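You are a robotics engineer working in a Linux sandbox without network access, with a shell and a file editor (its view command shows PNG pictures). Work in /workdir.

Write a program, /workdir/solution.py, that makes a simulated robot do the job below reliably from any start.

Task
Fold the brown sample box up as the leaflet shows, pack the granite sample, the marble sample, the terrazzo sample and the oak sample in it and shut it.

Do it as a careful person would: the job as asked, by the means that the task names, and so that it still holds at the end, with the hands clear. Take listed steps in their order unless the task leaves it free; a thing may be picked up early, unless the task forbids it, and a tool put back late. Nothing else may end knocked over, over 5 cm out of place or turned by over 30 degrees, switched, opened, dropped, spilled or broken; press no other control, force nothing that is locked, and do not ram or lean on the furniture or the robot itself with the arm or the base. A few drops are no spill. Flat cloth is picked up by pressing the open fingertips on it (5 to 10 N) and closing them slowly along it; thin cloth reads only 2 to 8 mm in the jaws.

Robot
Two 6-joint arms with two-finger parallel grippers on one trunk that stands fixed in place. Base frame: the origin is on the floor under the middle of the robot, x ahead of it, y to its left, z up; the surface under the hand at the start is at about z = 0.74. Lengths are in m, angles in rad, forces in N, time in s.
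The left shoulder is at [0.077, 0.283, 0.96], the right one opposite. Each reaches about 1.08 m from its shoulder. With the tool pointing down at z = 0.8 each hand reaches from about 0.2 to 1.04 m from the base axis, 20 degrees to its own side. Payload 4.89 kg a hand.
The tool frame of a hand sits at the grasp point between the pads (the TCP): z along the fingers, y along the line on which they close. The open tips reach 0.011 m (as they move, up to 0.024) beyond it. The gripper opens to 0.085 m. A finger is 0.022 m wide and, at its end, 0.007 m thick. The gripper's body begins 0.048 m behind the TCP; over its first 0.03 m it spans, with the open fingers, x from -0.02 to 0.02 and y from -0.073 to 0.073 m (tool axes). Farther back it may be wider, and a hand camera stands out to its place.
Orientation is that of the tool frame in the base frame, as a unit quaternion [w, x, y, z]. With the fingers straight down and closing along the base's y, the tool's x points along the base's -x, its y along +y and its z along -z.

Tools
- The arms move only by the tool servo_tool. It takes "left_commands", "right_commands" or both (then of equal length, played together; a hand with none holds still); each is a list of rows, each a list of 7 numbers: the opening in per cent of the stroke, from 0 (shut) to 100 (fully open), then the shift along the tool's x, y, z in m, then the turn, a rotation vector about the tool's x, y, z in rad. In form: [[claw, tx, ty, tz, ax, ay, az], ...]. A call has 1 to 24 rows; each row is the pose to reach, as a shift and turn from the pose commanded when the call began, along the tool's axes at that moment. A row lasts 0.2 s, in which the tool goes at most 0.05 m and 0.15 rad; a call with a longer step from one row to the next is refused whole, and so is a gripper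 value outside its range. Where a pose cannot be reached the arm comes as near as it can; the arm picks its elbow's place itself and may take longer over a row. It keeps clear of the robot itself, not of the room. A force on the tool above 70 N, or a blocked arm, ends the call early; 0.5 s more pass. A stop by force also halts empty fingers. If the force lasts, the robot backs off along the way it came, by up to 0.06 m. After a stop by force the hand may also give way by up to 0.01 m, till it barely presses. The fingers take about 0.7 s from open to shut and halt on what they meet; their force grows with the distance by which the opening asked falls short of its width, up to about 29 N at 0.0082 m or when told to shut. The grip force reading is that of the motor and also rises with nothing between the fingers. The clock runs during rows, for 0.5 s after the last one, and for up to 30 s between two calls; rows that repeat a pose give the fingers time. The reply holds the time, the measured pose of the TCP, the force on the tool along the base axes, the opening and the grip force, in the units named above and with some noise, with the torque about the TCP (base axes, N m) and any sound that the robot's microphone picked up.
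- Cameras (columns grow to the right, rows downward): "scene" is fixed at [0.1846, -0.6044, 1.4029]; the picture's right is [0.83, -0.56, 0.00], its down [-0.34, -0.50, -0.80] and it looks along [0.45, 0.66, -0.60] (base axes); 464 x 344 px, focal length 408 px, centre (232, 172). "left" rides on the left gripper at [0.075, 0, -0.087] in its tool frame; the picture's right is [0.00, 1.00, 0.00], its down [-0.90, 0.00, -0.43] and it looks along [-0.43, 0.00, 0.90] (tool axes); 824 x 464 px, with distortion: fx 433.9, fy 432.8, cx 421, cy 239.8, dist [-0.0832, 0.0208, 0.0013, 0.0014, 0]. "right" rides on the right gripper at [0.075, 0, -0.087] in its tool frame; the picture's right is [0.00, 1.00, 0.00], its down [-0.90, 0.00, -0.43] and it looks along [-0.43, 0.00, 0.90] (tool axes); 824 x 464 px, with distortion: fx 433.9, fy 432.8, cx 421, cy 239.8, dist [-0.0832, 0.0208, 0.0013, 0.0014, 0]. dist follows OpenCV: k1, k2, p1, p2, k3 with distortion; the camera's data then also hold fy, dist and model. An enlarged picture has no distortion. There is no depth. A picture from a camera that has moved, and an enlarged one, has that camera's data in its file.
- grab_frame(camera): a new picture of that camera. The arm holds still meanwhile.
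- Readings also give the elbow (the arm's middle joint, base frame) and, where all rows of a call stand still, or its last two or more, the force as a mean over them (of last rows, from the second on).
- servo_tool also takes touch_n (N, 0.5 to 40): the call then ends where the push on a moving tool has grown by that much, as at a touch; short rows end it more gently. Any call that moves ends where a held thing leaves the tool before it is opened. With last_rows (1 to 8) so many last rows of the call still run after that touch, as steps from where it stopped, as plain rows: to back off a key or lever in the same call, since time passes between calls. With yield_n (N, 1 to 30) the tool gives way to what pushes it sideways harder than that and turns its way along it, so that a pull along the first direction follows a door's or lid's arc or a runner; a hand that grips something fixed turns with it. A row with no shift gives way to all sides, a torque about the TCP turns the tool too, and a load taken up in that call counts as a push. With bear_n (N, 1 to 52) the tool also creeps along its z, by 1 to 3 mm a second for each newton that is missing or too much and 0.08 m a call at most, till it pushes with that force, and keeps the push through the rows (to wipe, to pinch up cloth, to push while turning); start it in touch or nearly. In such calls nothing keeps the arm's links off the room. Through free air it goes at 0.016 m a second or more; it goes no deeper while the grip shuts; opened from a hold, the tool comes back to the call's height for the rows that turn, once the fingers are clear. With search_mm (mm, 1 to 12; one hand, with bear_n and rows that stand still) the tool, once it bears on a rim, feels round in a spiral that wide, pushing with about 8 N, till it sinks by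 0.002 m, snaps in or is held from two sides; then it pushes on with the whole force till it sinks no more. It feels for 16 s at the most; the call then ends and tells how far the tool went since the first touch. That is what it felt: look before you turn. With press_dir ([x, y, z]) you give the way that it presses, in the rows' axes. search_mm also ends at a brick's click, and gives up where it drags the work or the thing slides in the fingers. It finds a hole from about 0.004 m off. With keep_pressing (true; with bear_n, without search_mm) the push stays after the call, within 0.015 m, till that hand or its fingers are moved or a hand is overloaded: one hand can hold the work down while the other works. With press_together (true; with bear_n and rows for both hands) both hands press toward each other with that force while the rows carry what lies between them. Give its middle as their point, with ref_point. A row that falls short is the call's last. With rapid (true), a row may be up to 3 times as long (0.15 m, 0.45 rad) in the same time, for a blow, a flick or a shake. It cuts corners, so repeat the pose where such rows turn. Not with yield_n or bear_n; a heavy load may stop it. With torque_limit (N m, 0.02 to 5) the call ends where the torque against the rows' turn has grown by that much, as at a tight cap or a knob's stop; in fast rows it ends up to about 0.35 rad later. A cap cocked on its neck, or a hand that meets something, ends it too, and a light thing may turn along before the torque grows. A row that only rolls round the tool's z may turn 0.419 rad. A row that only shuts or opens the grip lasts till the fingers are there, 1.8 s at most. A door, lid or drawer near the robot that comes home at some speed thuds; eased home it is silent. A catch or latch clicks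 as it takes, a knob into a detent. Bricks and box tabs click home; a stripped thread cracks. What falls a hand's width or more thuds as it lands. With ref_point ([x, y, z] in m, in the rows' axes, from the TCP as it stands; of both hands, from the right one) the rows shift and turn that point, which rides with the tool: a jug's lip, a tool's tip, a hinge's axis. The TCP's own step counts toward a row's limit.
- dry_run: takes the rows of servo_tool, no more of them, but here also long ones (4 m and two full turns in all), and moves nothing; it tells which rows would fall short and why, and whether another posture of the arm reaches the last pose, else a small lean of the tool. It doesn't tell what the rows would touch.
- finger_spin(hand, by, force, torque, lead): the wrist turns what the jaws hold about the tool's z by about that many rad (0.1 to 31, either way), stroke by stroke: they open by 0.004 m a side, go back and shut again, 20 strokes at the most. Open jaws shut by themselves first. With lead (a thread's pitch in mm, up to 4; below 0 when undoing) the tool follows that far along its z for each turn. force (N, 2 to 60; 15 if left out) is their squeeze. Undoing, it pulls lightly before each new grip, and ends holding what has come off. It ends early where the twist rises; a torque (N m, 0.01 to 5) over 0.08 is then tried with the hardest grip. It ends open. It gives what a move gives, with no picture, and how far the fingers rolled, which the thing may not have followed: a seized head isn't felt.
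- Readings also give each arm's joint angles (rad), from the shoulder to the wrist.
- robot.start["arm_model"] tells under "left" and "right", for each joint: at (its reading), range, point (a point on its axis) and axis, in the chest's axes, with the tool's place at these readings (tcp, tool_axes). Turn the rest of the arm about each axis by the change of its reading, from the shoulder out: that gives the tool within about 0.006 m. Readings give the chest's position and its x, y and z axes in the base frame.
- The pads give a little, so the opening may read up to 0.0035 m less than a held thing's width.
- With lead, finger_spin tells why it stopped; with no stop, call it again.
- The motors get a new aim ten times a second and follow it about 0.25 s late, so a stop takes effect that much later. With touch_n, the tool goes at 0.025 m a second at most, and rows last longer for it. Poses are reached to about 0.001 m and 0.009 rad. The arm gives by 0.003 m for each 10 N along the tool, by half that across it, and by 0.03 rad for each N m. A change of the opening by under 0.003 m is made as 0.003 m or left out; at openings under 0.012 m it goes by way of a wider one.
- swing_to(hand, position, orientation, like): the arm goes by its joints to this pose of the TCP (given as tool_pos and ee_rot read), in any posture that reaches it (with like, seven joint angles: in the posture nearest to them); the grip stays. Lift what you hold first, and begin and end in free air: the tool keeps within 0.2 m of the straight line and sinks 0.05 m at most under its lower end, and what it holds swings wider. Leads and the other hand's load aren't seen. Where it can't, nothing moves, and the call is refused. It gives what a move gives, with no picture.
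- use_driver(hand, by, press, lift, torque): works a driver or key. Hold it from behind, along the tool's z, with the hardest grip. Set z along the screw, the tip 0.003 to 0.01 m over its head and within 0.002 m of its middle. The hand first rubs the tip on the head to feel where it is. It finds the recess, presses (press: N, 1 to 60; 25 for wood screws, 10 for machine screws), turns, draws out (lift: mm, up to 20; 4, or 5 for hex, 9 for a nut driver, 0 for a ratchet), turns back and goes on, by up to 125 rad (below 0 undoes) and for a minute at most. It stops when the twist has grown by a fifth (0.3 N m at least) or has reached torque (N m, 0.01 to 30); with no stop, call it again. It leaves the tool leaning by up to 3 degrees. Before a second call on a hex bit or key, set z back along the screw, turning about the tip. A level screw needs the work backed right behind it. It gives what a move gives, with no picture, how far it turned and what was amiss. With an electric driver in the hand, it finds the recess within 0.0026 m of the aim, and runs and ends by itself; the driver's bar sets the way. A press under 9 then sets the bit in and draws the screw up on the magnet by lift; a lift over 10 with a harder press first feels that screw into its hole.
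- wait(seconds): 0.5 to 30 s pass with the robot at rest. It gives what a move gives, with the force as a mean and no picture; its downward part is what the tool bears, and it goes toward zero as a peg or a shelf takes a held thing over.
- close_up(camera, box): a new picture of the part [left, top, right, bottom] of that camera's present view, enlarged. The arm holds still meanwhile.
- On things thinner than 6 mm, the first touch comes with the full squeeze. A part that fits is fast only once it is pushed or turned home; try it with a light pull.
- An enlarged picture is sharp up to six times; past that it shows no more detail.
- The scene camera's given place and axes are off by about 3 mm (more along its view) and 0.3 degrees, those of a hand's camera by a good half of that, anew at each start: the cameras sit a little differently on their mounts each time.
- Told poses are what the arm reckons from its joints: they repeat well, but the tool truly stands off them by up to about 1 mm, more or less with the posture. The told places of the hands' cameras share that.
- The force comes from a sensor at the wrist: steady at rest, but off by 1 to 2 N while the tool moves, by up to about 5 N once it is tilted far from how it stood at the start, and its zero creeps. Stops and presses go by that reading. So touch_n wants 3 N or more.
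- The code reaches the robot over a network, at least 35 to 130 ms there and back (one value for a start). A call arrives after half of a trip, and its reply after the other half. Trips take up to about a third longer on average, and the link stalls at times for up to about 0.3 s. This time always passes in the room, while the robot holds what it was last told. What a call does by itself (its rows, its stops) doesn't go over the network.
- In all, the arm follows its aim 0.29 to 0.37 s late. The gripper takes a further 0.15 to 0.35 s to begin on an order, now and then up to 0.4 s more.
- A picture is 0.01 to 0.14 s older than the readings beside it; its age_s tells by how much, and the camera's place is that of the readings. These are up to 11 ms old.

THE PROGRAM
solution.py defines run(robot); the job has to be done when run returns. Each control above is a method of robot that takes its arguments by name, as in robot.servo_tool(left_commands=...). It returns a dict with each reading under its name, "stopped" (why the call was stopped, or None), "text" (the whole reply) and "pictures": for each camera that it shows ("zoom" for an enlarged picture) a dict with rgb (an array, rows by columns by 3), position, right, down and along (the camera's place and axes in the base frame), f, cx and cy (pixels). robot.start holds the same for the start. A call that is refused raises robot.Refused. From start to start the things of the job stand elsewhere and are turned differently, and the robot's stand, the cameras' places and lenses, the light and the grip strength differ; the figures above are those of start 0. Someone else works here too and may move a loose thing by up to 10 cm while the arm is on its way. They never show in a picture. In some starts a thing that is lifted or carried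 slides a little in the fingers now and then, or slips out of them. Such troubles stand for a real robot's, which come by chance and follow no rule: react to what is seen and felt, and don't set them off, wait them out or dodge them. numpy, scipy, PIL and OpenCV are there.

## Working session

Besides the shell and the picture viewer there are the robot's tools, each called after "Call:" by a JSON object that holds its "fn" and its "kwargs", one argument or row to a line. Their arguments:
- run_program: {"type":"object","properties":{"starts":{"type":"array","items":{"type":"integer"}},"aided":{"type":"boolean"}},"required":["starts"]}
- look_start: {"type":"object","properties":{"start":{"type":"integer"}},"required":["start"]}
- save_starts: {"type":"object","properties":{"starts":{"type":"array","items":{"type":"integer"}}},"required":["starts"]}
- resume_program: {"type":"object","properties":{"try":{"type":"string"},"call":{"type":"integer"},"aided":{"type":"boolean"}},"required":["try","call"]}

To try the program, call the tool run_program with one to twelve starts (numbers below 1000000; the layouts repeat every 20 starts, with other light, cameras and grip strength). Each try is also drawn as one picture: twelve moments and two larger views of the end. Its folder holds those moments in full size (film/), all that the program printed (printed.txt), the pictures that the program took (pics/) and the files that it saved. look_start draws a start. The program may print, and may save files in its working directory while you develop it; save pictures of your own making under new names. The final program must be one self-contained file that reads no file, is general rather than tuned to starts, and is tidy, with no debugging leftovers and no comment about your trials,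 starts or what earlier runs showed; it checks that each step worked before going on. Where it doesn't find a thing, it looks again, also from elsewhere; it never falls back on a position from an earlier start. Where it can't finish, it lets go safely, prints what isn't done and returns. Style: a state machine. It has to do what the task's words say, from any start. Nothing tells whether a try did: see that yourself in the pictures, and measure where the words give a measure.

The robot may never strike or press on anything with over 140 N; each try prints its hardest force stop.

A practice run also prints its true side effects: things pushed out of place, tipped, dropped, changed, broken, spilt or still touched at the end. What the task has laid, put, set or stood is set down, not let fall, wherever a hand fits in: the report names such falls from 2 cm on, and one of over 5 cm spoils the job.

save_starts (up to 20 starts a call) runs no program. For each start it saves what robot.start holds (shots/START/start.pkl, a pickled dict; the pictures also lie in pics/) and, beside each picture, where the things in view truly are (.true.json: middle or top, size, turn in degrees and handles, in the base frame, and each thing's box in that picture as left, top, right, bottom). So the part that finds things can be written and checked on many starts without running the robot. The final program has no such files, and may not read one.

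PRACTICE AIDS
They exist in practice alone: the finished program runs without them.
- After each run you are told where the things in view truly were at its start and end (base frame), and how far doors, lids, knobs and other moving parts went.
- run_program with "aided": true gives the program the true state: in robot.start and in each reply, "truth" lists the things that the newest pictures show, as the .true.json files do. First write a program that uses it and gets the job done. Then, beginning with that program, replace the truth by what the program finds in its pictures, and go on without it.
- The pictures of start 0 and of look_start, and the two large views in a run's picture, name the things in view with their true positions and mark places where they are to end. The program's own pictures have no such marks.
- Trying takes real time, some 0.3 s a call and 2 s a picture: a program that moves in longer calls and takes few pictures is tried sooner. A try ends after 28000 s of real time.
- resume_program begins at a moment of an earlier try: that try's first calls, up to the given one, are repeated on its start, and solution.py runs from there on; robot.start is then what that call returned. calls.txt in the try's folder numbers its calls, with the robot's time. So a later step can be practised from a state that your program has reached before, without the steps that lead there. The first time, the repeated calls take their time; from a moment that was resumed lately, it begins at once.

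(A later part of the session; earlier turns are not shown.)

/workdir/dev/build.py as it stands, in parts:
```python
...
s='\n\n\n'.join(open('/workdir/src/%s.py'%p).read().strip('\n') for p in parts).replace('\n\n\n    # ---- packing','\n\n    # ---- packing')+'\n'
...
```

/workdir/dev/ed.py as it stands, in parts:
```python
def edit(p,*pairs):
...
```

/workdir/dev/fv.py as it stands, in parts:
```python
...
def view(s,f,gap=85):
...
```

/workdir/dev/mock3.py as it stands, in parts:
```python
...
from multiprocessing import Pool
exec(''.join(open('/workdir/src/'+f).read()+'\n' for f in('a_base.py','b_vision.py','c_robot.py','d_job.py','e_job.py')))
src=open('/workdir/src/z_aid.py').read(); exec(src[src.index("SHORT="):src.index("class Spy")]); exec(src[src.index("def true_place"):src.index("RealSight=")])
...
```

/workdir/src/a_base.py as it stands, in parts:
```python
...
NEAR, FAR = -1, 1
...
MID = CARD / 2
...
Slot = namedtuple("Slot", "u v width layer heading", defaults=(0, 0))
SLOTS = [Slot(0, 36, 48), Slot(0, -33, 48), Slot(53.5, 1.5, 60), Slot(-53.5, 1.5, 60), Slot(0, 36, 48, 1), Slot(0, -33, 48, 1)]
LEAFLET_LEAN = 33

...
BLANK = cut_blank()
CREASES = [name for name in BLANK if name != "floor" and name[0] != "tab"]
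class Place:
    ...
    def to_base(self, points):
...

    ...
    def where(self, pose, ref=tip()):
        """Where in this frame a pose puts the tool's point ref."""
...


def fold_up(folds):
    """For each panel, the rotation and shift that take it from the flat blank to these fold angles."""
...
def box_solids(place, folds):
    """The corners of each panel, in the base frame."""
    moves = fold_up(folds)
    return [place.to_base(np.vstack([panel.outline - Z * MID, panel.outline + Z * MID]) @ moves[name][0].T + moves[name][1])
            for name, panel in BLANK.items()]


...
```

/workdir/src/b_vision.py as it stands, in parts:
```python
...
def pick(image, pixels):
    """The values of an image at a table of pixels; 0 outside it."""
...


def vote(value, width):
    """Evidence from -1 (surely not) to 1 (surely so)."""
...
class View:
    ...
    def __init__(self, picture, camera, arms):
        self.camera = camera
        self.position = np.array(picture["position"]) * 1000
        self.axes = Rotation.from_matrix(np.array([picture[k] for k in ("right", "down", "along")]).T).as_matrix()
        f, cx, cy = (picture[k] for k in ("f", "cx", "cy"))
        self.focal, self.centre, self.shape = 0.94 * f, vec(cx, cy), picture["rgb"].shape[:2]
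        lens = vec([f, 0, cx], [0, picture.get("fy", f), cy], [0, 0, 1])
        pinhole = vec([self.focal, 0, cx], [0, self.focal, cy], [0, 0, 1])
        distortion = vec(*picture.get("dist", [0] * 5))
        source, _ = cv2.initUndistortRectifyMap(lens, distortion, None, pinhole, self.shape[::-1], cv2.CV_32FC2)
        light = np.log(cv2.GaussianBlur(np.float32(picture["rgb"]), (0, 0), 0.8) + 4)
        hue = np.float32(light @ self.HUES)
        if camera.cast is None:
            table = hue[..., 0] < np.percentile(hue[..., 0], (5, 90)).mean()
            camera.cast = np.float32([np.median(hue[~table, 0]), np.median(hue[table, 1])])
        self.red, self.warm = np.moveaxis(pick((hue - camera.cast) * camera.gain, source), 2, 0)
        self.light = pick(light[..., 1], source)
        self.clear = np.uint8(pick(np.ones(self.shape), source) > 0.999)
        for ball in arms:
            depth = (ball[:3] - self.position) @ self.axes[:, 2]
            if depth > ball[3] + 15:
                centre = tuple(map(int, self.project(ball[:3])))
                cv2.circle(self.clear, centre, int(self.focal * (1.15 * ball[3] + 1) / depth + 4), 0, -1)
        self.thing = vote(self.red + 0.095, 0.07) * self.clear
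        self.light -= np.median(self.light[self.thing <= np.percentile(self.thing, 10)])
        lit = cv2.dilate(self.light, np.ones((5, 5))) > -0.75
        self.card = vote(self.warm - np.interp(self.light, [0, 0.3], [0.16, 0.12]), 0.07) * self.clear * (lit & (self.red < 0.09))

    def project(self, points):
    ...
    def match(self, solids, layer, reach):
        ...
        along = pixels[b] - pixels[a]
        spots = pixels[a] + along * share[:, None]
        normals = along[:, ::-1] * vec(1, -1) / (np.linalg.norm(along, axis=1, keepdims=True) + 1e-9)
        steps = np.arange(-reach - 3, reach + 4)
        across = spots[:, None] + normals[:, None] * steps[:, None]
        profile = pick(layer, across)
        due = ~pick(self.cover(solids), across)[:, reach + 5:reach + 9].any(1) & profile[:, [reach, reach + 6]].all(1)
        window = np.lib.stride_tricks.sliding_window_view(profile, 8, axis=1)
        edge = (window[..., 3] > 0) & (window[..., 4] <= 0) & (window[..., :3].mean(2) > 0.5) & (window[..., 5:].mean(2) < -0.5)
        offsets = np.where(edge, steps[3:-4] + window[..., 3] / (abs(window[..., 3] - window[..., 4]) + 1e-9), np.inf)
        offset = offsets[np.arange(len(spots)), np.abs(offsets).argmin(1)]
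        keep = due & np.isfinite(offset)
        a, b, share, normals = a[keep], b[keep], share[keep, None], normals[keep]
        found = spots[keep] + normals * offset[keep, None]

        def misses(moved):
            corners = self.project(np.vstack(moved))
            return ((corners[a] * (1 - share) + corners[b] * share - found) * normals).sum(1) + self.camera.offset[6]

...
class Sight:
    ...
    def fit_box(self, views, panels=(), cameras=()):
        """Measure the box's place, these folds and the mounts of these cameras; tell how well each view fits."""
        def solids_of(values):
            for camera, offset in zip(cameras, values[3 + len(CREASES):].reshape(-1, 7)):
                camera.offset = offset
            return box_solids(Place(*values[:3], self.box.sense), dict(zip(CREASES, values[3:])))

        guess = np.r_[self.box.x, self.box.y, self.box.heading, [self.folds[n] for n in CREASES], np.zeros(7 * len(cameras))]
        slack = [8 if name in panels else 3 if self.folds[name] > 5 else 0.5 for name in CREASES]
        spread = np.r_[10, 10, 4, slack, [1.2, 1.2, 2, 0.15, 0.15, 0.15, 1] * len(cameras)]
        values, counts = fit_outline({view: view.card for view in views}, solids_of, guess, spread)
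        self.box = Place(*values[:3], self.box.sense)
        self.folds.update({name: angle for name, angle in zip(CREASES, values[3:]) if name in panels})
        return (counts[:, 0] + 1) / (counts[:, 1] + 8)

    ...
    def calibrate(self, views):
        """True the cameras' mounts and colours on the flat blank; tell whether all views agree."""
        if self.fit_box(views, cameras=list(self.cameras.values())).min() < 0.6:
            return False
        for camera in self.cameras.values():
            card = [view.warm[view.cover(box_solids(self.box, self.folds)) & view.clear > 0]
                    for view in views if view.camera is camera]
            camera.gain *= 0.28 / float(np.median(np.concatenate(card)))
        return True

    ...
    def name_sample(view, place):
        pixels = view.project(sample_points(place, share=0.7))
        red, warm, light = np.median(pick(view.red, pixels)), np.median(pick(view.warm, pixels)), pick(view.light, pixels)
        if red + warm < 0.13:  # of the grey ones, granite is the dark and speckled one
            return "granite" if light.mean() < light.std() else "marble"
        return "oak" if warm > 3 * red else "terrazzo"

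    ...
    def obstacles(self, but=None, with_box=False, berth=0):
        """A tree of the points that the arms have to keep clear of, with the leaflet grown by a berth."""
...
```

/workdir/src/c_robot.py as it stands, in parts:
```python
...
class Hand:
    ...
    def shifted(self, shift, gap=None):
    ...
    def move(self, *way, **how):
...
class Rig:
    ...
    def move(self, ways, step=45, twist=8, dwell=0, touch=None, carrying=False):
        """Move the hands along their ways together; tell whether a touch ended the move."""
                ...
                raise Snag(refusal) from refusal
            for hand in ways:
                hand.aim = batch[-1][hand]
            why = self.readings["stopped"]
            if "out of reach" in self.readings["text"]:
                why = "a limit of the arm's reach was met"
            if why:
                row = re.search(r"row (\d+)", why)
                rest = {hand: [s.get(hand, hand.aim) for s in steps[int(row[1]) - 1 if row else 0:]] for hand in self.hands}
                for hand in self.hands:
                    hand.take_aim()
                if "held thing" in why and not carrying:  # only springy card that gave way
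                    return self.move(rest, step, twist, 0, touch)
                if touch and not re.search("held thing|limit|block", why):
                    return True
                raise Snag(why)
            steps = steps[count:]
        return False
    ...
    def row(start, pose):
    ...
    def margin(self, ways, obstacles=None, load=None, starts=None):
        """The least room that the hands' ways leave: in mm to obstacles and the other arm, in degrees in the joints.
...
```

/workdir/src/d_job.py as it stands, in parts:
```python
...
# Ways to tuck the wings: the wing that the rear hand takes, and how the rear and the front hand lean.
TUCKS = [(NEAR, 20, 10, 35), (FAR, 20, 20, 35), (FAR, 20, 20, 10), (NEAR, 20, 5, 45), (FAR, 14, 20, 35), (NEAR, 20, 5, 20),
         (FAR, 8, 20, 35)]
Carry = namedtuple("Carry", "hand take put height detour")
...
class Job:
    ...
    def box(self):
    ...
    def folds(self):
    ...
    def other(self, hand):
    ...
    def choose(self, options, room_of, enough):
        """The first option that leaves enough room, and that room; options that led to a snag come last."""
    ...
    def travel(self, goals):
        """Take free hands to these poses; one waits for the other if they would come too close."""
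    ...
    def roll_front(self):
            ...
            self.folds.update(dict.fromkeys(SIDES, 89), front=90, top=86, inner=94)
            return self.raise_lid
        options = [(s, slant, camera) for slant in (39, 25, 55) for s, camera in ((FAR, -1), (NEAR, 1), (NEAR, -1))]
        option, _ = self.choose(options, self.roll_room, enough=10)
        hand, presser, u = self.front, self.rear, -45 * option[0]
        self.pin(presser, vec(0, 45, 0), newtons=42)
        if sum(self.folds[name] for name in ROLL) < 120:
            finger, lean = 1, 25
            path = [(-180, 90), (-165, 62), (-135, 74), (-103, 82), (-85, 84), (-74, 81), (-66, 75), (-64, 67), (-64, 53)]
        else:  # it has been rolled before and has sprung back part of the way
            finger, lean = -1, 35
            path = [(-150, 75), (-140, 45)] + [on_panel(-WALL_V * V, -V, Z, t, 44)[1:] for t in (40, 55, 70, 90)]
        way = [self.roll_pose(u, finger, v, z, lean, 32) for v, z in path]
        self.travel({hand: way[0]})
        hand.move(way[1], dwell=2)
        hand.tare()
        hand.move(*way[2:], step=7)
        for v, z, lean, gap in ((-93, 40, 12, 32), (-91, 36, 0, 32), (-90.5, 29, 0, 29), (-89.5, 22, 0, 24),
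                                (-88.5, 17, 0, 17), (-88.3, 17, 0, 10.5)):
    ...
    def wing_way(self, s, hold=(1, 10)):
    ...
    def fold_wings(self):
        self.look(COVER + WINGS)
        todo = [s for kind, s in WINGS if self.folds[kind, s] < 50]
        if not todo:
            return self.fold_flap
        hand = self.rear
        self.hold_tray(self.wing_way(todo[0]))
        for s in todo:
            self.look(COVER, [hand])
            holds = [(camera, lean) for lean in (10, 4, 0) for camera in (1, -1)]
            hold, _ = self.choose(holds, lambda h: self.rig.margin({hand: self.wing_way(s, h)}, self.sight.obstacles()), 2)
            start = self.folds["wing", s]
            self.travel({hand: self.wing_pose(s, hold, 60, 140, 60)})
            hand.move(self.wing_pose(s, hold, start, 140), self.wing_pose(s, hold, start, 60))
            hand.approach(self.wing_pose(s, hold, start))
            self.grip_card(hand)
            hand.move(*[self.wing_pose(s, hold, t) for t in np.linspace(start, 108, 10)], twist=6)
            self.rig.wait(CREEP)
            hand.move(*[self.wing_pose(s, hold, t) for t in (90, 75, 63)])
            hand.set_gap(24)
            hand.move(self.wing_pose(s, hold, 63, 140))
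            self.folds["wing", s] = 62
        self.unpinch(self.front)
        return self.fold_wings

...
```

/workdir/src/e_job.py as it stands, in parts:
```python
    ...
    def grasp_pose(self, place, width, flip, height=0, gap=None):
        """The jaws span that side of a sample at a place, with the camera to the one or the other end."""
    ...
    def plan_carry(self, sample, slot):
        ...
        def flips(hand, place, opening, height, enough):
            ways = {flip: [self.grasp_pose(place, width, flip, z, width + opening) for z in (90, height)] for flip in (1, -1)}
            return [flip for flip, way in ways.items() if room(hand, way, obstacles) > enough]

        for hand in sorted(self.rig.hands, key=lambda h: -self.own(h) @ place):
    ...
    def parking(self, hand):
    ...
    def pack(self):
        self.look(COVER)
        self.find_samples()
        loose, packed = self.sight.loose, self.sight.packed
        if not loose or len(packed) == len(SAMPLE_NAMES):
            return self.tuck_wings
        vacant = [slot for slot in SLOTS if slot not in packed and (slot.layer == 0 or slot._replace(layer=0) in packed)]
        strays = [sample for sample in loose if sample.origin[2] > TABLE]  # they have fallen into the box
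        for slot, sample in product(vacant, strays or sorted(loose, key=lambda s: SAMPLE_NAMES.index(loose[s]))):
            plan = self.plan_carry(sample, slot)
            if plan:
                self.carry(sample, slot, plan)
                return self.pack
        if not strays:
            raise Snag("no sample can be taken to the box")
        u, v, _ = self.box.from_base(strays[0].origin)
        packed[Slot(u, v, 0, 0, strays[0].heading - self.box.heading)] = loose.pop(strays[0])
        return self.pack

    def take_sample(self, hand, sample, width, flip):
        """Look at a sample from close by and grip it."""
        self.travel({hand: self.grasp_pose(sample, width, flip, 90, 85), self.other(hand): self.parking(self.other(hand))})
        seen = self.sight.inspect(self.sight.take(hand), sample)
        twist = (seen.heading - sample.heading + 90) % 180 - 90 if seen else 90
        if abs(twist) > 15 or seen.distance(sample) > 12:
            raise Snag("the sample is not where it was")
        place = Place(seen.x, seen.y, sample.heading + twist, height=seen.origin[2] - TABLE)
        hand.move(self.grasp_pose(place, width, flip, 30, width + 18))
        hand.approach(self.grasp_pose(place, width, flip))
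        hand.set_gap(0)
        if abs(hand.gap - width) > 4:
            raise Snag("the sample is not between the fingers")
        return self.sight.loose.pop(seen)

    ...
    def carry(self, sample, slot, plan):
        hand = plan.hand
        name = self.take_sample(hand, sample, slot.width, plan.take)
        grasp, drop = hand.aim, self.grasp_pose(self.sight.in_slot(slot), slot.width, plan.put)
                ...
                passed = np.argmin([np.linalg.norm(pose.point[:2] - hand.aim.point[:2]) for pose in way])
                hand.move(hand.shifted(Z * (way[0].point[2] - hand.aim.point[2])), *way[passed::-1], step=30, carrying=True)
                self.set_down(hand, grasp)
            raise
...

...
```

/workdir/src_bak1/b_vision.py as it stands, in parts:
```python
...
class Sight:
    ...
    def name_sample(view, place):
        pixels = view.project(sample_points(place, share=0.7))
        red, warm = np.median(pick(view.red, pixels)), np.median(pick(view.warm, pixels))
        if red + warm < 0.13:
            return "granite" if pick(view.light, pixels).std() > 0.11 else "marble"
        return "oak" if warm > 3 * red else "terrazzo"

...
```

```bash
cd /workdir; rm -rf src_bak4; cp -r src src_bak4; cat dev/ed.py; python3 - <<'EOF'
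import sys; sys.path.insert(0,'dev'); from ed import edit
edit('a_base.py',
("SLOTS = [Slot(0, 36, 48), Slot(0, -33, 48), Slot(53.5, 1.5, 60), Slot(-53.5, 1.5, 60), Slot(0, 36, 48, 1), Slot(0, -33, 48, 1)]",
 "SLOTS = [Slot(0, 36, 48), Slot(0, -33, 48), Slot(53.5, 1.5, 60), Slot(-53.5, 1.5, 60),\n         Slot(0, 36, 48, 1), Slot(0, -33, 48, 1)]"),
("""    moves = fold_up(folds)
    return [place.to_base(np.vstack([panel.outline - Z * MID, panel.outline + Z * MID]) @ moves[name][0].T + moves[name][1])
            for name, panel in BLANK.items()]
""","""    moves, solids = fold_up(folds), []
    for name, panel in BLANK.items():
        corners = np.vstack([panel.outline - Z * MID, panel.outline + Z * MID])
        solids.append(place.to_base(corners @ moves[name][0].T + moves[name][1]))
    return solids
"""))
edit('b_vision.py',
("""        self.card = vote(self.warm - np.interp(self.light, [0, 0.3], [0.16, 0.12]), 0.07) * self.clear * (lit & (self.red < 0.09))
""","""        warmth = self.warm - np.interp(self.light, [0, 0.3], [0.16, 0.12])
        self.card = vote(warmth, 0.07) * self.clear * (lit & (self.red < 0.09))
"""),
("""        edge = (window[..., 3] > 0) & (window[..., 4] <= 0) & (window[..., :3].mean(2) > 0.5) & (window[..., 5:].mean(2) < -0.5)
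        offsets = np.where(edge, steps[3:-4] + window[..., 3] / (abs(window[..., 3] - window[..., 4]) + 1e-9), np.inf)
""","""        inner, outer = window[..., 3], window[..., 4]
        edge = (inner > 0) & (outer <= 0) & (window[..., :3].mean(2) > 0.5) & (window[..., 5:].mean(2) < -0.5)
        offsets = np.where(edge, steps[3:-4] + inner / (abs(inner - outer) + 1e-9), np.inf)
"""),
("""        guess = np.r_[self.box.x, self.box.y, self.box.heading, [self.folds[n] for n in CREASES], np.zeros(7 * len(cameras))]
""","""        angles = [self.folds[name] for name in CREASES]
        guess = np.r_[self.box.x, self.box.y, self.box.heading, angles, np.zeros(7 * len(cameras))]
"""),
("""        red, warm, light = np.median(pick(view.red, pixels)), np.median(pick(view.warm, pixels)), pick(view.light, pixels)
""","""        red, warm = np.median(pick(view.red, pixels)), np.median(pick(view.warm, pixels))
        light = pick(view.light, pixels)
"""),
("cameras=list(self.cameras.values())).min() < 0.6:","cameras=list(self.cameras.values())).min() < 0.45:"))
edit('c_robot.py',
("""                rest = {hand: [s.get(hand, hand.aim) for s in steps[int(row[1]) - 1 if row else 0:]] for hand in self.hands}
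""","""                ahead = steps[int(row[1]) - 1:] if row else steps
                rest = {hand: [s.get(hand, hand.aim) for s in ahead] for hand in self.hands}
"""))
edit('d_job.py',
("""TUCKS = [(NEAR, 20, 10, 35), (FAR, 20, 20, 35), (FAR, 20, 20, 10), (NEAR, 20, 5, 45), (FAR, 14, 20, 35), (NEAR, 20, 5, 20),
         (FAR, 8, 20, 35)]""","""TUCKS = [(NEAR, 20, 10, 35), (FAR, 20, 20, 35), (FAR, 20, 20, 10), (NEAR, 20, 5, 45),
         (FAR, 14, 20, 35), (NEAR, 20, 5, 20), (FAR, 8, 20, 35)]"""),
("""            path = [(-180, 90), (-165, 62), (-135, 74), (-103, 82), (-85, 84), (-74, 81), (-66, 75), (-64, 67), (-64, 53)]
""","""            path = [(-180, 90), (-165, 62), (-135, 74), (-103, 82), (-85, 84),
                    (-74, 81), (-66, 75), (-64, 67), (-64, 53)]
"""),
("""            holds = [(camera, lean) for lean in (10, 4, 0) for camera in (1, -1)]
            hold, _ = self.choose(holds, lambda h: self.rig.margin({hand: self.wing_way(s, h)}, self.sight.obstacles()), 2)
""","""            holds, obstacles = [(camera, lean) for lean in (10, 4, 0) for camera in (1, -1)], self.sight.obstacles()
            hold, _ = self.choose(holds, lambda h: self.rig.margin({hand: self.wing_way(s, h)}, obstacles), enough=2)
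"""))
edit('e_job.py',
("""            ways = {flip: [self.grasp_pose(place, width, flip, z, width + opening) for z in (90, height)] for flip in (1, -1)}
""","""            ways = {flip: [self.grasp_pose(place, width, flip, z, width + opening) for z in (90, height)]
                    for flip in (1, -1)}
"""),
("""        vacant = [slot for slot in SLOTS if slot not in packed and (slot.layer == 0 or slot._replace(layer=0) in packed)]
""","""        vacant = [slot for slot in SLOTS if slot not in packed and (not slot.layer or slot._replace(layer=0) in packed)]
"""),
("""        self.travel({hand: self.grasp_pose(sample, width, flip, 90, 85), self.other(hand): self.parking(self.other(hand))})
""","""        idle = self.other(hand)
        self.travel({hand: self.grasp_pose(sample, width, flip, 90, 85), idle: self.parking(idle)})
"""),
("""                hand.move(hand.shifted(Z * (way[0].point[2] - hand.aim.point[2])), *way[passed::-1], step=30, carrying=True)
""","""                raised = hand.shifted(Z * (way[0].point[2] - hand.aim.point[2]))
                hand.move(raised, *way[passed::-1], step=30, carrying=True)
"""))
EOF
awk 'length>120 {print FILENAME": "FNR": "length}' src/[a-e]*.py; python3 dev/build.py dev; export OMP_NUM_THREADS=1 OPENBLAS_NUM_THREADS=1; python3 dev/vt.py 047_start185 047_start176 | tail -3;  python3 dev/mock3.py 2>&1 | tail -22 | cut -c1-200
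```

```text
def edit(p,*pairs):
    p='/workdir/src/'+p; s=open(p).read()
    for a,b in pairs:
        if isinstance(a,tuple):
            i=s.index(a[0]); j=s.index(a[1],i) if a[1] else len(s); s=s[:i]+b+s[j:]
        else:
            assert a in s,a
            s=s.replace(a,b)
    open(p,'w').write(s)
047_start185 mean [1.4 2.3 0. ] sd [0.6 0.7 0.2] cams 
7_start176 043 f2  e[ 0.9  0.  -0.2] q[96 96] ba=90+1 li=76+0 wiN=88-0 fl=94+6 1.5s
047_start176 mean [0.2 0.6 0. ] sd [0.4 0.4 0.1] cams 
fold_flap  big   19:58(lw3-rw3) 
t 639.2000000000115
0 raise_sides ['right', 55] 7
1 raise_sides ['left', 30] 7; travel<raise_sides 1 9 (1)
2 raise_sides ['left', 70] -0; travel<raise_sides 1 52 (1)
3 raise_sides ['left', 30] 10; travel<raise_sides 1 9 (1)
4 travel<raise_sides 1 52 (1); hold_tray [-1, 40] 12
5 raise_sides ['left', 30] 12; travel<raise_sides 1 52 (1)
6 travel<raise_sides 1 9 (1); hold_tray [-1, 40] 11
7 raise_sides ['left', 30] 12; travel<raise_sides 1 52 (1)
8 travel<raise_sides 1 9 (1); hold_tray [-1, 40] 6; hold_tray [-1, 40] 9
9 travel<raise_sides 1 52 (1); hold_tray [-1, 40] 9
10 raise_sides ['left', 55] 5; travel<raise_sides 1 52 (1)
11 travel<raise_sides 1 52 (1)
12 travel<raise_sides 1 52 (1); hold_tray [-1, 40] 10
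13 raise_sides ['left', 55] 6; tuck_wings [1, 20, 20, 10] 9
14 raise_sides ['right', 30] 12; travel<raise_sides 1 52 (1)
15 travel<raise_sides 1 52 (1)
16 travel<raise_sides 1 52 (1)
17 travel<raise_sides 1 9 (1); hold_tray [-1, 40] 12
18 travel<raise_sides 1 52 (1)
19 raise_sides ['left', 30] 12; travel<raise_sides 1 9 (1); hold_tray [-1, 30] 12
```

Call:
{"fn": "run_program", "kwargs": {
  "starts": [222,225,227,233,236,221,223,224,231,234,237,239],
  "aided": true
}}

```text
start 222: the program ran to its end; ended at 923 s after 475 calls; force stops 0; side effects: none; picture: runs/057_start222/film.png
truly, at the start (base frame, m): brown sample box middle [0.639, 0.069, 0.741], turned -7.0 degrees; granite sample middle [0.89, 0.255, 0.75], turned 39.0 degrees; brown sample box inside top [0.64, 0.071, 0.743], turned -7.0 degrees; marble sample middle [0.704, 0.469, 0.75], turned -118.0 degrees; terrazzo sample middle [0.87, -0.113, 0.75], turned -143.0 degrees; oak sample middle [0.733, -0.385, 0.75], turned -162.0 degrees; brown sample box left lid wing middle [0.561, 0.301, 0.741], turned to 0.0 degrees (shut 90.0, open 0.0); brown sample box left back ear middle [0.538, 0.193, 0.741], turned to 0.0 degrees (shut 90.0, open 0.0); brown sample box lid middle [0.666, 0.285, 0.741], turned to 0.0 degrees (shut 90.0, open 0.0); brown sample box lid flap middle [0.679, 0.386, 0.741], turned to 0.0 degrees (shut 90.0, open 0.0); brown sample box inner wall middle [0.619, -0.096, 0.741], turned to 0.0 degrees (shut 90.0, open 0.0); brown sample box wall top middle [0.622, -0.069, 0.741], turned to -0.0 degrees (shut 90.0, open 0.0); brown sample box right front ear middle [0.741, -0.057, 0.741], turned to -0.0 degrees (shut 90.0, open 0.0); brown sample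 box back wall middle [0.653, 0.18, 0.741], turned to -0.0 degrees (shut 90.0, open 0.0); brown sample box front wall middle [0.626, -0.041, 0.741], turned to -0.0 degrees (shut 90.0, open 0.0); brown sample box right lid wing middle [0.772, 0.275, 0.741], turned to 0.0 degrees (shut 90.0, open 0.0)
truly, at the end (base frame, m): brown sample box middle [0.68, 0.052, 0.741], turned -6.0 degrees; brown sample box wall top middle [0.671, -0.031, 0.79], turned to 92.8 degrees (shut 90.0, open 0.0); brown sample box left back ear middle [0.624, 0.142, 0.766], turned to 89.6 degrees (shut 90.0, open 0.0); brown sample box left front ear middle [0.609, -0.024, 0.766], turned to 89.6 degrees (shut 90.0, open 0.0); brown sample box lid flap middle [0.672, -0.023, 0.77], turned to 87.4 degrees (shut 90.0, open 0.0); brown sample box back wall middle [0.688, 0.139, 0.766], turned to 87.9 degrees (shut 90.0, open 0.0); brown sample box lid middle [0.68, 0.059, 0.79], turned to 92.3 degrees (shut 90.0, open 0.0); brown sample box front wall middle [0.671, -0.034, 0.766], turned to 89.4 degrees (shut 90.0, open 0.0); brown sample box inner wall middle [0.672, -0.027, 0.766], turned to 86.3 degrees (shut 90.0, open 0.0); brown sample box left lid wing middle [0.593, 0.065, 0.771], turned to 87.8 degrees (shut 90.0, open 0.0); brown sample box left side middle [0.588, 0.061, 0.766], turned to 89.6 degrees (shut 90.0, open 0.0); brown sample box right lid wing middle [0.767, 0.047, 0.771], turned to 87.8 degrees (shut 90.0, open 0.0); brown sample box right side middle [0.771, 0.043, 0.766], turned to 89.5 degrees (shut 90.0, open 0.0)
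truly, parts that move: brown sample box left lid wing turns from 90 (shut) to 0 (open) degrees: 0 at the start, 0 to 107.4 on the way, 87.8 at the end; brown sample box left back ear turns from 90 (shut) to 0 (open) degrees: 0 at the start, -0.3 to 152.1 on the way, 89.6 at the end; brown sample box lid turns from 90 (shut) to 0 (open) degrees: 0 at the start, -0.9 to 92.3 on the way, 92.3 at the end; brown sample box lid flap turns from 90 (shut) to 0 (open) degrees: 0 at the start, 0 to 105.7 on the way, 87.4 at the end; brown sample box inner wall turns from 90 (shut) to 0 (open) degrees: 0 at the start, 0 to 123.1 on the way, 86.3 at the end; brown sample box wall top turns from 90 (shut) to 0 (open) degrees: -0 at the start, -0.1 to 94.6 on the way, 92.8 at the end; brown sample box right front ear turns from 90 (shut) to 0 (open) degrees: -0 at the start, -0 to 153.8 on the way, 89.6 at the end; brown sample box back wall turns from 90 (shut) to 0 (open) degrees: -0 at the start, -1.5 to 90.5 on the way, 87.9 at the end
snags 0 end t 922.7 Rfe=90 Lfe=90 Lbe=90 F=89 T=93 I=86 B=88 Lid=92 Fl=87 Lw=88

start 225: the program ran to its end; ended at 897 s after 451 calls; force stops 0; side effects: none; picture: runs/057_start225/film.png
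truly, at the start (base frame, m): brown sample box middle [0.66, 0.067, 0.741], turned 25.0 degrees; granite sample middle [0.728, 0.475, 0.75], turned 2.0 degrees; brown sample box inside top [0.659, 0.069, 0.743], turned 25.0 degrees; marble sample middle [0.858, 0.452, 0.75], turned 154.0 degrees; terrazzo sample middle [0.569, -0.228, 0.75], turned -168.0 degrees; oak sample middle [0.875, -0.26, 0.75], turned 139.0 degrees; brown sample box lid middle [0.569, 0.265, 0.741], turned to -0.0 degrees (shut 90.0, open 0.0); brown sample box left lid wing middle [0.471, 0.223, 0.741], turned to 0.0 degrees (shut 90.0, open 0.0); brown sample box lid flap middle [0.526, 0.357, 0.741], turned to 0.0 degrees (shut 90.0, open 0.0); brown sample box back wall middle [0.613, 0.168, 0.741], turned to -0.0 degrees (shut 90.0, open 0.0); brown sample box left back ear middle [0.508, 0.119, 0.741], turned to 0.0 degrees (shut 90.0, open 0.0); brown sample box right lid wing middle [0.664, 0.312, 0.741], turned to 0.0 degrees (shut 90.0, open 0.0); brown sample box right back ear middle [0.719, 0.216, 0.741], turned to 0.0 degrees (shut 90.0, open 0.0); brown sample box left front ear middle [0.601, -0.083, 0.741], turned to -0.0 degrees (shut 90.0, open 0.0); brown sample box left side middle [0.554, 0.019, 0.741], turned to 0.0 degrees (shut 90.0, open 0.0); brown sample box right side middle [0.765, 0.116, 0.741], turned to 0.0 degrees (shut 90.0, open 0.0)
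truly, at the end (base frame, m): brown sample box middle [0.674, 0.066, 0.741], turned 25.0 degrees; brown sample box wall top middle [0.71, -0.01, 0.79], turned to 93.1 degrees (shut 90.0, open 0.0); brown sample box left front ear middle [0.653, -0.036, 0.766], turned to 89.6 degrees (shut 90.0, open 0.0); brown sample box left back ear middle [0.58, 0.114, 0.766], turned to 89.5 degrees (shut 90.0, open 0.0); brown sample box lid flap middle [0.706, -0.003, 0.771], turned to 89.0 degrees (shut 90.0, open 0.0); brown sample box front wall middle [0.711, -0.013, 0.766], turned to 89.4 degrees (shut 90.0, open 0.0); brown sample box back wall middle [0.637, 0.144, 0.766], turned to 89.0 degrees (shut 90.0, open 0.0); brown sample box lid middle [0.672, 0.071, 0.791], turned to 90.9 degrees (shut 90.0, open 0.0); brown sample box inner wall middle [0.708, -0.007, 0.766], turned to 86.1 degrees (shut 90.0, open 0.0); brown sample box left lid wing middle [0.594, 0.031, 0.772], turned to 87.8 degrees (shut 90.0, open 0.0); brown sample box left side middle [0.591, 0.027, 0.766], turned to 89.6 degrees (shut 90.0, open 0.0); brown sample box right lid wing middle [0.752, 0.105, 0.772], turned to 87.8 degrees (shut 90.0, open 0.0); brown sample box right side middle [0.757, 0.105, 0.766], turned to 89.5 degrees (shut 90.0, open 0.0); leaflet middle [1.034, 0.045, 0.873], turned -94.0 degrees
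truly, parts that move: brown sample box lid turns from 90 (shut) to 0 (open) degrees: -0 at the start, -0.9 to 90.9 on the way, 90.9 at the end; brown sample box left lid wing turns from 90 (shut) to 0 (open) degrees: 0 at the start, -2.4 to 107.8 on the way, 87.8 at the end; brown sample box lid flap turns from 90 (shut) to 0 (open) degrees: 0 at the start, 0 to 107.6 on the way, 89 at the end; brown sample box back wall turns from 90 (shut) to 0 (open) degrees: -0 at the start, -1.5 to 90.5 on the way, 89 at the end; brown sample box left back ear turns from 90 (shut) to 0 (open) degrees: 0 at the start, -2.5 to 150.3 on the way, 89.5 at the end; brown sample box right lid wing turns from 90 (shut) to 0 (open) degrees: 0 at the start, -0.4 to 107.3 on the way, 87.8 at the end; brown sample box right back ear turns from 90 (shut) to 0 (open) degrees: 0 at the start, -0.1 to 150.5 on the way, 89.6 at the end; brown sample box left front ear turns from 90 (shut) to 0 (open) degrees: -0 at the start, -2.5 to 151.1 on the way, 89.6 at the end
snags 0 end t 896.1 Rfe=90 Lfe=90 Lbe=90 F=89 T=93 I=86 B=89 Lid=91 Fl=89 Lw=88

start 227: the program ran to its end; ended at 879 s after 452 calls; force stops 0; side effects: none; picture: runs/057_start227/film.png
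truly, at the start (base frame, m): brown sample box middle [0.631, -0.108, 0.741], turned 27.0 degrees; granite sample middle [0.787, 0.292, 0.75], turned 24.0 degrees; brown sample box inside top [0.63, -0.107, 0.743], turned 27.0 degrees; marble sample middle [0.829, -0.052, 0.75], turned 49.0 degrees; terrazzo sample middle [0.832, -0.278, 0.75], turned -136.0 degrees; oak sample middle [0.699, -0.516, 0.75], turned 137.0 degrees; brown sample box lid flap middle [0.486, 0.176, 0.741], turned to 0.0 degrees (shut 90.0, open 0.0); brown sample box lid middle [0.532, 0.085, 0.741], turned to -0.0 degrees (shut 90.0, open 0.0); brown sample box right lid wing middle [0.625, 0.136, 0.741], turned to 0.0 degrees (shut 90.0, open 0.0); brown sample box left front ear middle [0.578, -0.261, 0.741], turned to -0.0 degrees (shut 90.0, open 0.0); brown sample box left lid wing middle [0.436, 0.04, 0.741], turned to 0.0 degrees (shut 90.0, open 0.0); brown sample box back wall middle [0.58, -0.009, 0.741], turned to -0.0 degrees (shut 90.0, open 0.0); brown sample box right back ear middle [0.684, 0.043, 0.741], turned to 0.0 degrees (shut 90.0, open 0.0); brown sample box inner wall middle [0.706, -0.257, 0.741], turned to -0.0 degrees (shut 90.0, open 0.0); brown sample box wall top middle [0.694, -0.232, 0.741], turned to -0.0 degrees (shut 90.0, open 0.0); brown sample box front wall middle [0.681, -0.208, 0.741], turned to -0.0 degrees (shut 90.0, open 0.0)
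truly, at the end (base frame, m): brown sample box middle [0.65, -0.109, 0.741], turned 28.0 degrees; brown sample box wall top middle [0.689, -0.183, 0.79], turned to 93.1 degrees (shut 90.0, open 0.0); brown sample box left front ear middle [0.634, -0.212, 0.766], turned to 89.6 degrees (shut 90.0, open 0.0); brown sample box left back ear middle [0.554, -0.066, 0.766], turned to 89.5 degrees (shut 90.0, open 0.0); brown sample box lid flap middle [0.686, -0.176, 0.77], turned to 88.0 degrees (shut 90.0, open 0.0); brown sample box front wall middle [0.691, -0.186, 0.766], turned to 89.4 degrees (shut 90.0, open 0.0); brown sample box back wall middle [0.609, -0.032, 0.766], turned to 88.4 degrees (shut 90.0, open 0.0); brown sample box lid middle [0.647, -0.104, 0.79], turned to 91.8 degrees (shut 90.0, open 0.0); brown sample box inner wall middle [0.688, -0.18, 0.766], turned to 86.0 degrees (shut 90.0, open 0.0); brown sample box left lid wing middle [0.571, -0.148, 0.771], turned to 87.8 degrees (shut 90.0, open 0.0); brown sample box left side middle [0.569, -0.152, 0.766], turned to 89.5 degrees (shut 90.0, open 0.0); brown sample box right lid wing middle [0.726, -0.065, 0.771], turned to 87.8 degrees (shut 90.0, open 0.0); brown sample box right side middle [0.731, -0.066, 0.766], turned to 89.5 degrees (shut 90.0, open 0.0); leaflet middle [0.995, -0.121, 0.873], turned -89.0 degrees
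truly, parts that move: brown sample box lid flap turns from 90 (shut) to 0 (open) degrees: 0 at the start, 0 to 107.7 on the way, 88 at the end; brown sample box lid turns from 90 (shut) to 0 (open) degrees: -0 at the start, -0.9 to 91.8 on the way, 91.8 at the end; brown sample box right lid wing turns from 90 (shut) to 0 (open) degrees: 0 at the start, -0.7 to 107.2 on the way, 87.8 at the end; brown sample box left front ear turns from 90 (shut) to 0 (open) degrees: -0 at the start, -0.5 to 149.9 on the way, 89.6 at the end; brown sample box left lid wing turns from 90 (shut) to 0 (open) degrees: 0 at the start, -0.4 to 107.8 on the way, 87.8 at the end; brown sample box back wall turns from 90 (shut) to 0 (open) degrees: -0 at the start, -1.6 to 90.5 on the way, 88.4 at the end; brown sample box right back ear turns from 90 (shut) to 0 (open) degrees: 0 at the start, 0 to 151.4 on the way, 89.5 at the end; brown sample box inner wall turns from 90 (shut) to 0 (open) degrees: -0 at the start, -0 to 123.5 on the way, 86 at the end
snags 0 end t 879.1 Rfe=90 Lfe=90 Lbe=90 F=89 T=93 I=86 B=88 Lid=92 Fl=88 Lw=88

start 233: the program ran to its end; ended at 898 s after 486 calls; force stops 1, the hardest at 70 N; side effects: none; picture: runs/057_start233/film.png
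truly, at the start (base frame, m): brown sample box middle [0.445, -0.104, 0.741], turned -15.0 degrees; granite sample middle [0.381, 0.316, 0.75], turned -129.0 degrees; brown sample box inside top [0.446, -0.103, 0.743], turned -15.0 degrees; marble sample middle [0.67, 0.317, 0.75], turned 123.0 degrees; terrazzo sample middle [0.695, -0.446, 0.75], turned -169.0 degrees; oak sample middle [0.63, -0.218, 0.75], turned 149.0 degrees; brown sample box lid flap middle [0.529, 0.203, 0.741], turned to 0.0 degrees (shut 90.0, open 0.0); brown sample box right front ear middle [0.528, -0.243, 0.741], turned to -0.0 degrees (shut 90.0, open 0.0); brown sample box right lid wing middle [0.606, 0.081, 0.741], turned to 0.0 degrees (shut 90.0, open 0.0); brown sample box lid middle [0.502, 0.105, 0.741], turned to 0.0 degrees (shut 90.0, open 0.0); brown sample box inner wall middle [0.402, -0.265, 0.741], turned to -0.0 degrees (shut 90.0, open 0.0); brown sample box wall top middle [0.409, -0.238, 0.741], turned to -0.0 degrees (shut 90.0, open 0.0); brown sample box front wall middle [0.416, -0.212, 0.741], turned to -0.0 degrees (shut 90.0, open 0.0); brown sample box right side middle [0.557, -0.135, 0.741], turned to 0.0 degrees (shut 90.0, open 0.0); brown sample box left lid wing middle [0.401, 0.136, 0.741], turned to 0.0 degrees (shut 90.0, open 0.0); leaflet middle [0.827, -0.121, 0.873], turned -87.0 degrees
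truly, at the end (base frame, m): brown sample box middle [0.444, -0.111, 0.741], turned -15.0 degrees; brown sample box wall top middle [0.423, -0.192, 0.79], turned to 93.0 degrees (shut 90.0, open 0.0); brown sample box left back ear middle [0.403, -0.014, 0.766], turned to 89.5 degrees (shut 90.0, open 0.0); brown sample box left front ear middle [0.363, -0.176, 0.766], turned to 89.6 degrees (shut 90.0, open 0.0); brown sample box lid flap middle [0.425, -0.184, 0.77], turned to 88.0 degrees (shut 90.0, open 0.0); brown sample box back wall middle [0.466, -0.027, 0.766], turned to 88.4 degrees (shut 90.0, open 0.0); brown sample box front wall middle [0.422, -0.195, 0.766], turned to 89.4 degrees (shut 90.0, open 0.0); brown sample box lid middle [0.446, -0.105, 0.79], turned to 91.9 degrees (shut 90.0, open 0.0); brown sample box inner wall middle [0.424, -0.188, 0.766], turned to 86.2 degrees (shut 90.0, open 0.0); brown sample box left lid wing middle [0.36, -0.086, 0.771], turned to 87.8 degrees (shut 90.0, open 0.0); brown sample box left side middle [0.355, -0.088, 0.766], turned to 89.5 degrees (shut 90.0, open 0.0); brown sample box right lid wing middle [0.53, -0.13, 0.771], turned to 87.8 degrees (shut 90.0, open 0.0); brown sample box right side middle [0.533, -0.134, 0.766], turned to 89.6 degrees (shut 90.0, open 0.0)
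truly, parts that move: brown sample box lid flap turns from 90 (shut) to 0 (open) degrees: 0 at the start, 0 to 109.5 on the way, 88 at the end; brown sample box right front ear turns from 90 (shut) to 0 (open) degrees: -0 at the start, -1 to 151.3 on the way, 89.6 at the end; brown sample box right lid wing turns from 90 (shut) to 0 (open) degrees: 0 at the start, -0.7 to 107.1 on the way, 87.8 at the end; brown sample box lid turns from 90 (shut) to 0 (open) degrees: 0 at the start, -0.8 to 91.9 on the way, 91.9 at the end; brown sample box inner wall turns from 90 (shut) to 0 (open) degrees: -0 at the start, -0 to 122.9 on the way, 86.2 at the end; brown sample box wall top turns from 90 (shut) to 0 (open) degrees: -0 at the start, -0 to 94.8 on the way, 93 at the end; brown sample box front wall turns from 90 (shut) to 0 (open) degrees: -0 at the start, -0.1 to 90.7 on the way, 89.4 at the end; brown sample box right side turns from 90 (shut) to 0 (open) degrees: 0 at the start, 0 to 134.7 on the way, 89.6 at the end
snags 1 end t 897.5 Rfe=90 Lfe=90 Lbe=90 F=89 T=93 I=86 B=88 Lid=92 Fl=88 Lw=88

start 236: the program ran to its end; ended at 887 s after 447 calls; force stops 0; side effects: none; picture: runs/057_start236/film.png
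truly, at the start (base frame, m): brown sample box middle [0.535, -0.033, 0.741], turned 4.0 degrees; granite sample middle [0.609, 0.339, 0.75], turned -3.0 degrees; brown sample box inside top [0.535, -0.032, 0.743], turned 4.0 degrees; marble sample middle [0.678, 0.249, 0.75], turned 40.0 degrees; terrazzo sample middle [0.556, -0.441, 0.75], turned -10.0 degrees; oak sample middle [0.608, -0.315, 0.75], turned 70.0 degrees; brown sample box inner wall middle [0.547, -0.2, 0.741], turned to 0.0 degrees (shut 90.0, open 0.0); brown sample box right front ear middle [0.659, -0.137, 0.741], turned to -0.0 degrees (shut 90.0, open 0.0); brown sample box wall top middle [0.545, -0.172, 0.741], turned to -0.0 degrees (shut 90.0, open 0.0); brown sample box front wall middle [0.543, -0.144, 0.741], turned to -0.0 degrees (shut 90.0, open 0.0); brown sample box right lid wing middle [0.625, 0.194, 0.741], turned to 0.0 degrees (shut 90.0, open 0.0); brown sample box right back ear middle [0.643, 0.085, 0.741], turned to 0.0 degrees (shut 90.0, open 0.0); brown sample box lid middle [0.519, 0.183, 0.741], turned to 0.0 degrees (shut 90.0, open 0.0); brown sample box lid flap middle [0.512, 0.284, 0.741], turned to 0.0 degrees (shut 90.0, open 0.0); brown sample box left front ear middle [0.427, -0.154, 0.741], turned to -0.0 degrees (shut 90.0, open 0.0); brown sample box right side middle [0.651, -0.025, 0.741], turned to 0.0 degrees (shut 90.0, open 0.0)
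truly, at the end (base frame, m): brown sample box middle [0.544, -0.037, 0.741], turned 5.0 degrees; brown sample box wall top middle [0.552, -0.121, 0.79], turned to 93.1 degrees (shut 90.0, open 0.0); brown sample box left back ear middle [0.473, 0.04, 0.766], turned to 89.5 degrees (shut 90.0, open 0.0); brown sample box left front ear middle [0.49, -0.126, 0.766], turned to 89.6 degrees (shut 90.0, open 0.0); brown sample box lid flap middle [0.551, -0.113, 0.771], turned to 89.3 degrees (shut 90.0, open 0.0); brown sample box lid middle [0.544, -0.032, 0.791], turned to 90.7 degrees (shut 90.0, open 0.0); brown sample box back wall middle [0.536, 0.049, 0.766], turned to 89.2 degrees (shut 90.0, open 0.0); brown sample box front wall middle [0.552, -0.124, 0.766], turned to 89.4 degrees (shut 90.0, open 0.0); brown sample box inner wall middle [0.552, -0.117, 0.766], turned to 86.0 degrees (shut 90.0, open 0.0); brown sample box left lid wing middle [0.457, -0.043, 0.772], turned to 87.8 degrees (shut 90.0, open 0.0); brown sample box left side middle [0.453, -0.046, 0.766], turned to 89.6 degrees (shut 90.0, open 0.0); brown sample box right lid wing middle [0.631, -0.027, 0.772], turned to 87.8 degrees (shut 90.0, open 0.0); brown sample box right side middle [0.636, -0.029, 0.766], turned to 89.5 degrees (shut 90.0, open 0.0); leaflet middle [0.872, -0.045, 0.873], turned -98.0 degrees
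truly, parts that move: brown sample box inner wall turns from 90 (shut) to 0 (open) degrees: 0 at the start, 0 to 122.2 on the way, 86 at the end; brown sample box right front ear turns from 90 (shut) to 0 (open) degrees: -0 at the start, -0 to 152.7 on the way, 89.6 at the end; brown sample box wall top turns from 90 (shut) to 0 (open) degrees: -0 at the start, -0 to 95 on the way, 93.1 at the end; brown sample box front wall turns from 90 (shut) to 0 (open) degrees: -0 at the start, -0.2 to 90.7 on the way, 89.4 at the end; brown sample box right lid wing turns from 90 (shut) to 0 (open) degrees: 0 at the start, -0.5 to 107.5 on the way, 87.8 at the end; brown sample box right back ear turns from 90 (shut) to 0 (open) degrees: 0 at the start, -0.3 to 151 on the way, 89.5 at the end; brown sample box lid turns from 90 (shut) to 0 (open) degrees: 0 at the start, -0.9 to 90.7 on the way, 90.7 at the end; brown sample box lid flap turns from 90 (shut) to 0 (open) degrees: 0 at the start, 0 to 106.5 on the way, 89.3 at the end
snags 0 end t 886.9 Lfe=90 Rbe=90 Lbe=90 F=89 T=93 I=86 B=89 Lid=91 Fl=89 Lw=88

start 221: the program ran to its end; ended at 840 s after 454 calls; force stops 0; side effects: none; picture: runs/057_start221/film.png
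truly, at the start (base frame, m): brown sample box middle [0.496, 0.032, 0.741], turned -19.0 degrees; granite sample middle [0.506, 0.425, 0.75], turned 98.0 degrees; brown sample box inside top [0.496, 0.034, 0.743], turned -19.0 degrees; marble sample middle [0.755, 0.33, 0.75], turned 178.0 degrees; terrazzo sample middle [0.578, -0.289, 0.75], turned -79.0 degrees; oak sample middle [0.593, -0.39, 0.75], turned -126.0 degrees; brown sample box lid flap middle [0.598, 0.334, 0.741], turned to 0.0 degrees (shut 90.0, open 0.0); brown sample box lid middle [0.565, 0.238, 0.741], turned to 0.0 degrees (shut 90.0, open 0.0); brown sample box right front ear middle [0.569, -0.112, 0.741], turned to -0.0 degrees (shut 90.0, open 0.0); brown sample box right lid wing middle [0.667, 0.207, 0.741], turned to 0.0 degrees (shut 90.0, open 0.0); brown sample box left lid wing middle [0.466, 0.275, 0.741], turned to 0.0 degrees (shut 90.0, open 0.0); brown sample box inner wall middle [0.442, -0.126, 0.741], turned to 0.0 degrees (shut 90.0, open 0.0); brown sample box wall top middle [0.451, -0.1, 0.741], turned to -0.0 degrees (shut 90.0, open 0.0); brown sample box right side middle [0.606, -0.005, 0.741], turned to 0.0 degrees (shut 90.0, open 0.0); brown sample box front wall middle [0.46, -0.073, 0.741], turned to -0.0 degrees (shut 90.0, open 0.0); brown sample box back wall middle [0.531, 0.137, 0.741], turned to -0.0 degrees (shut 90.0, open 0.0)
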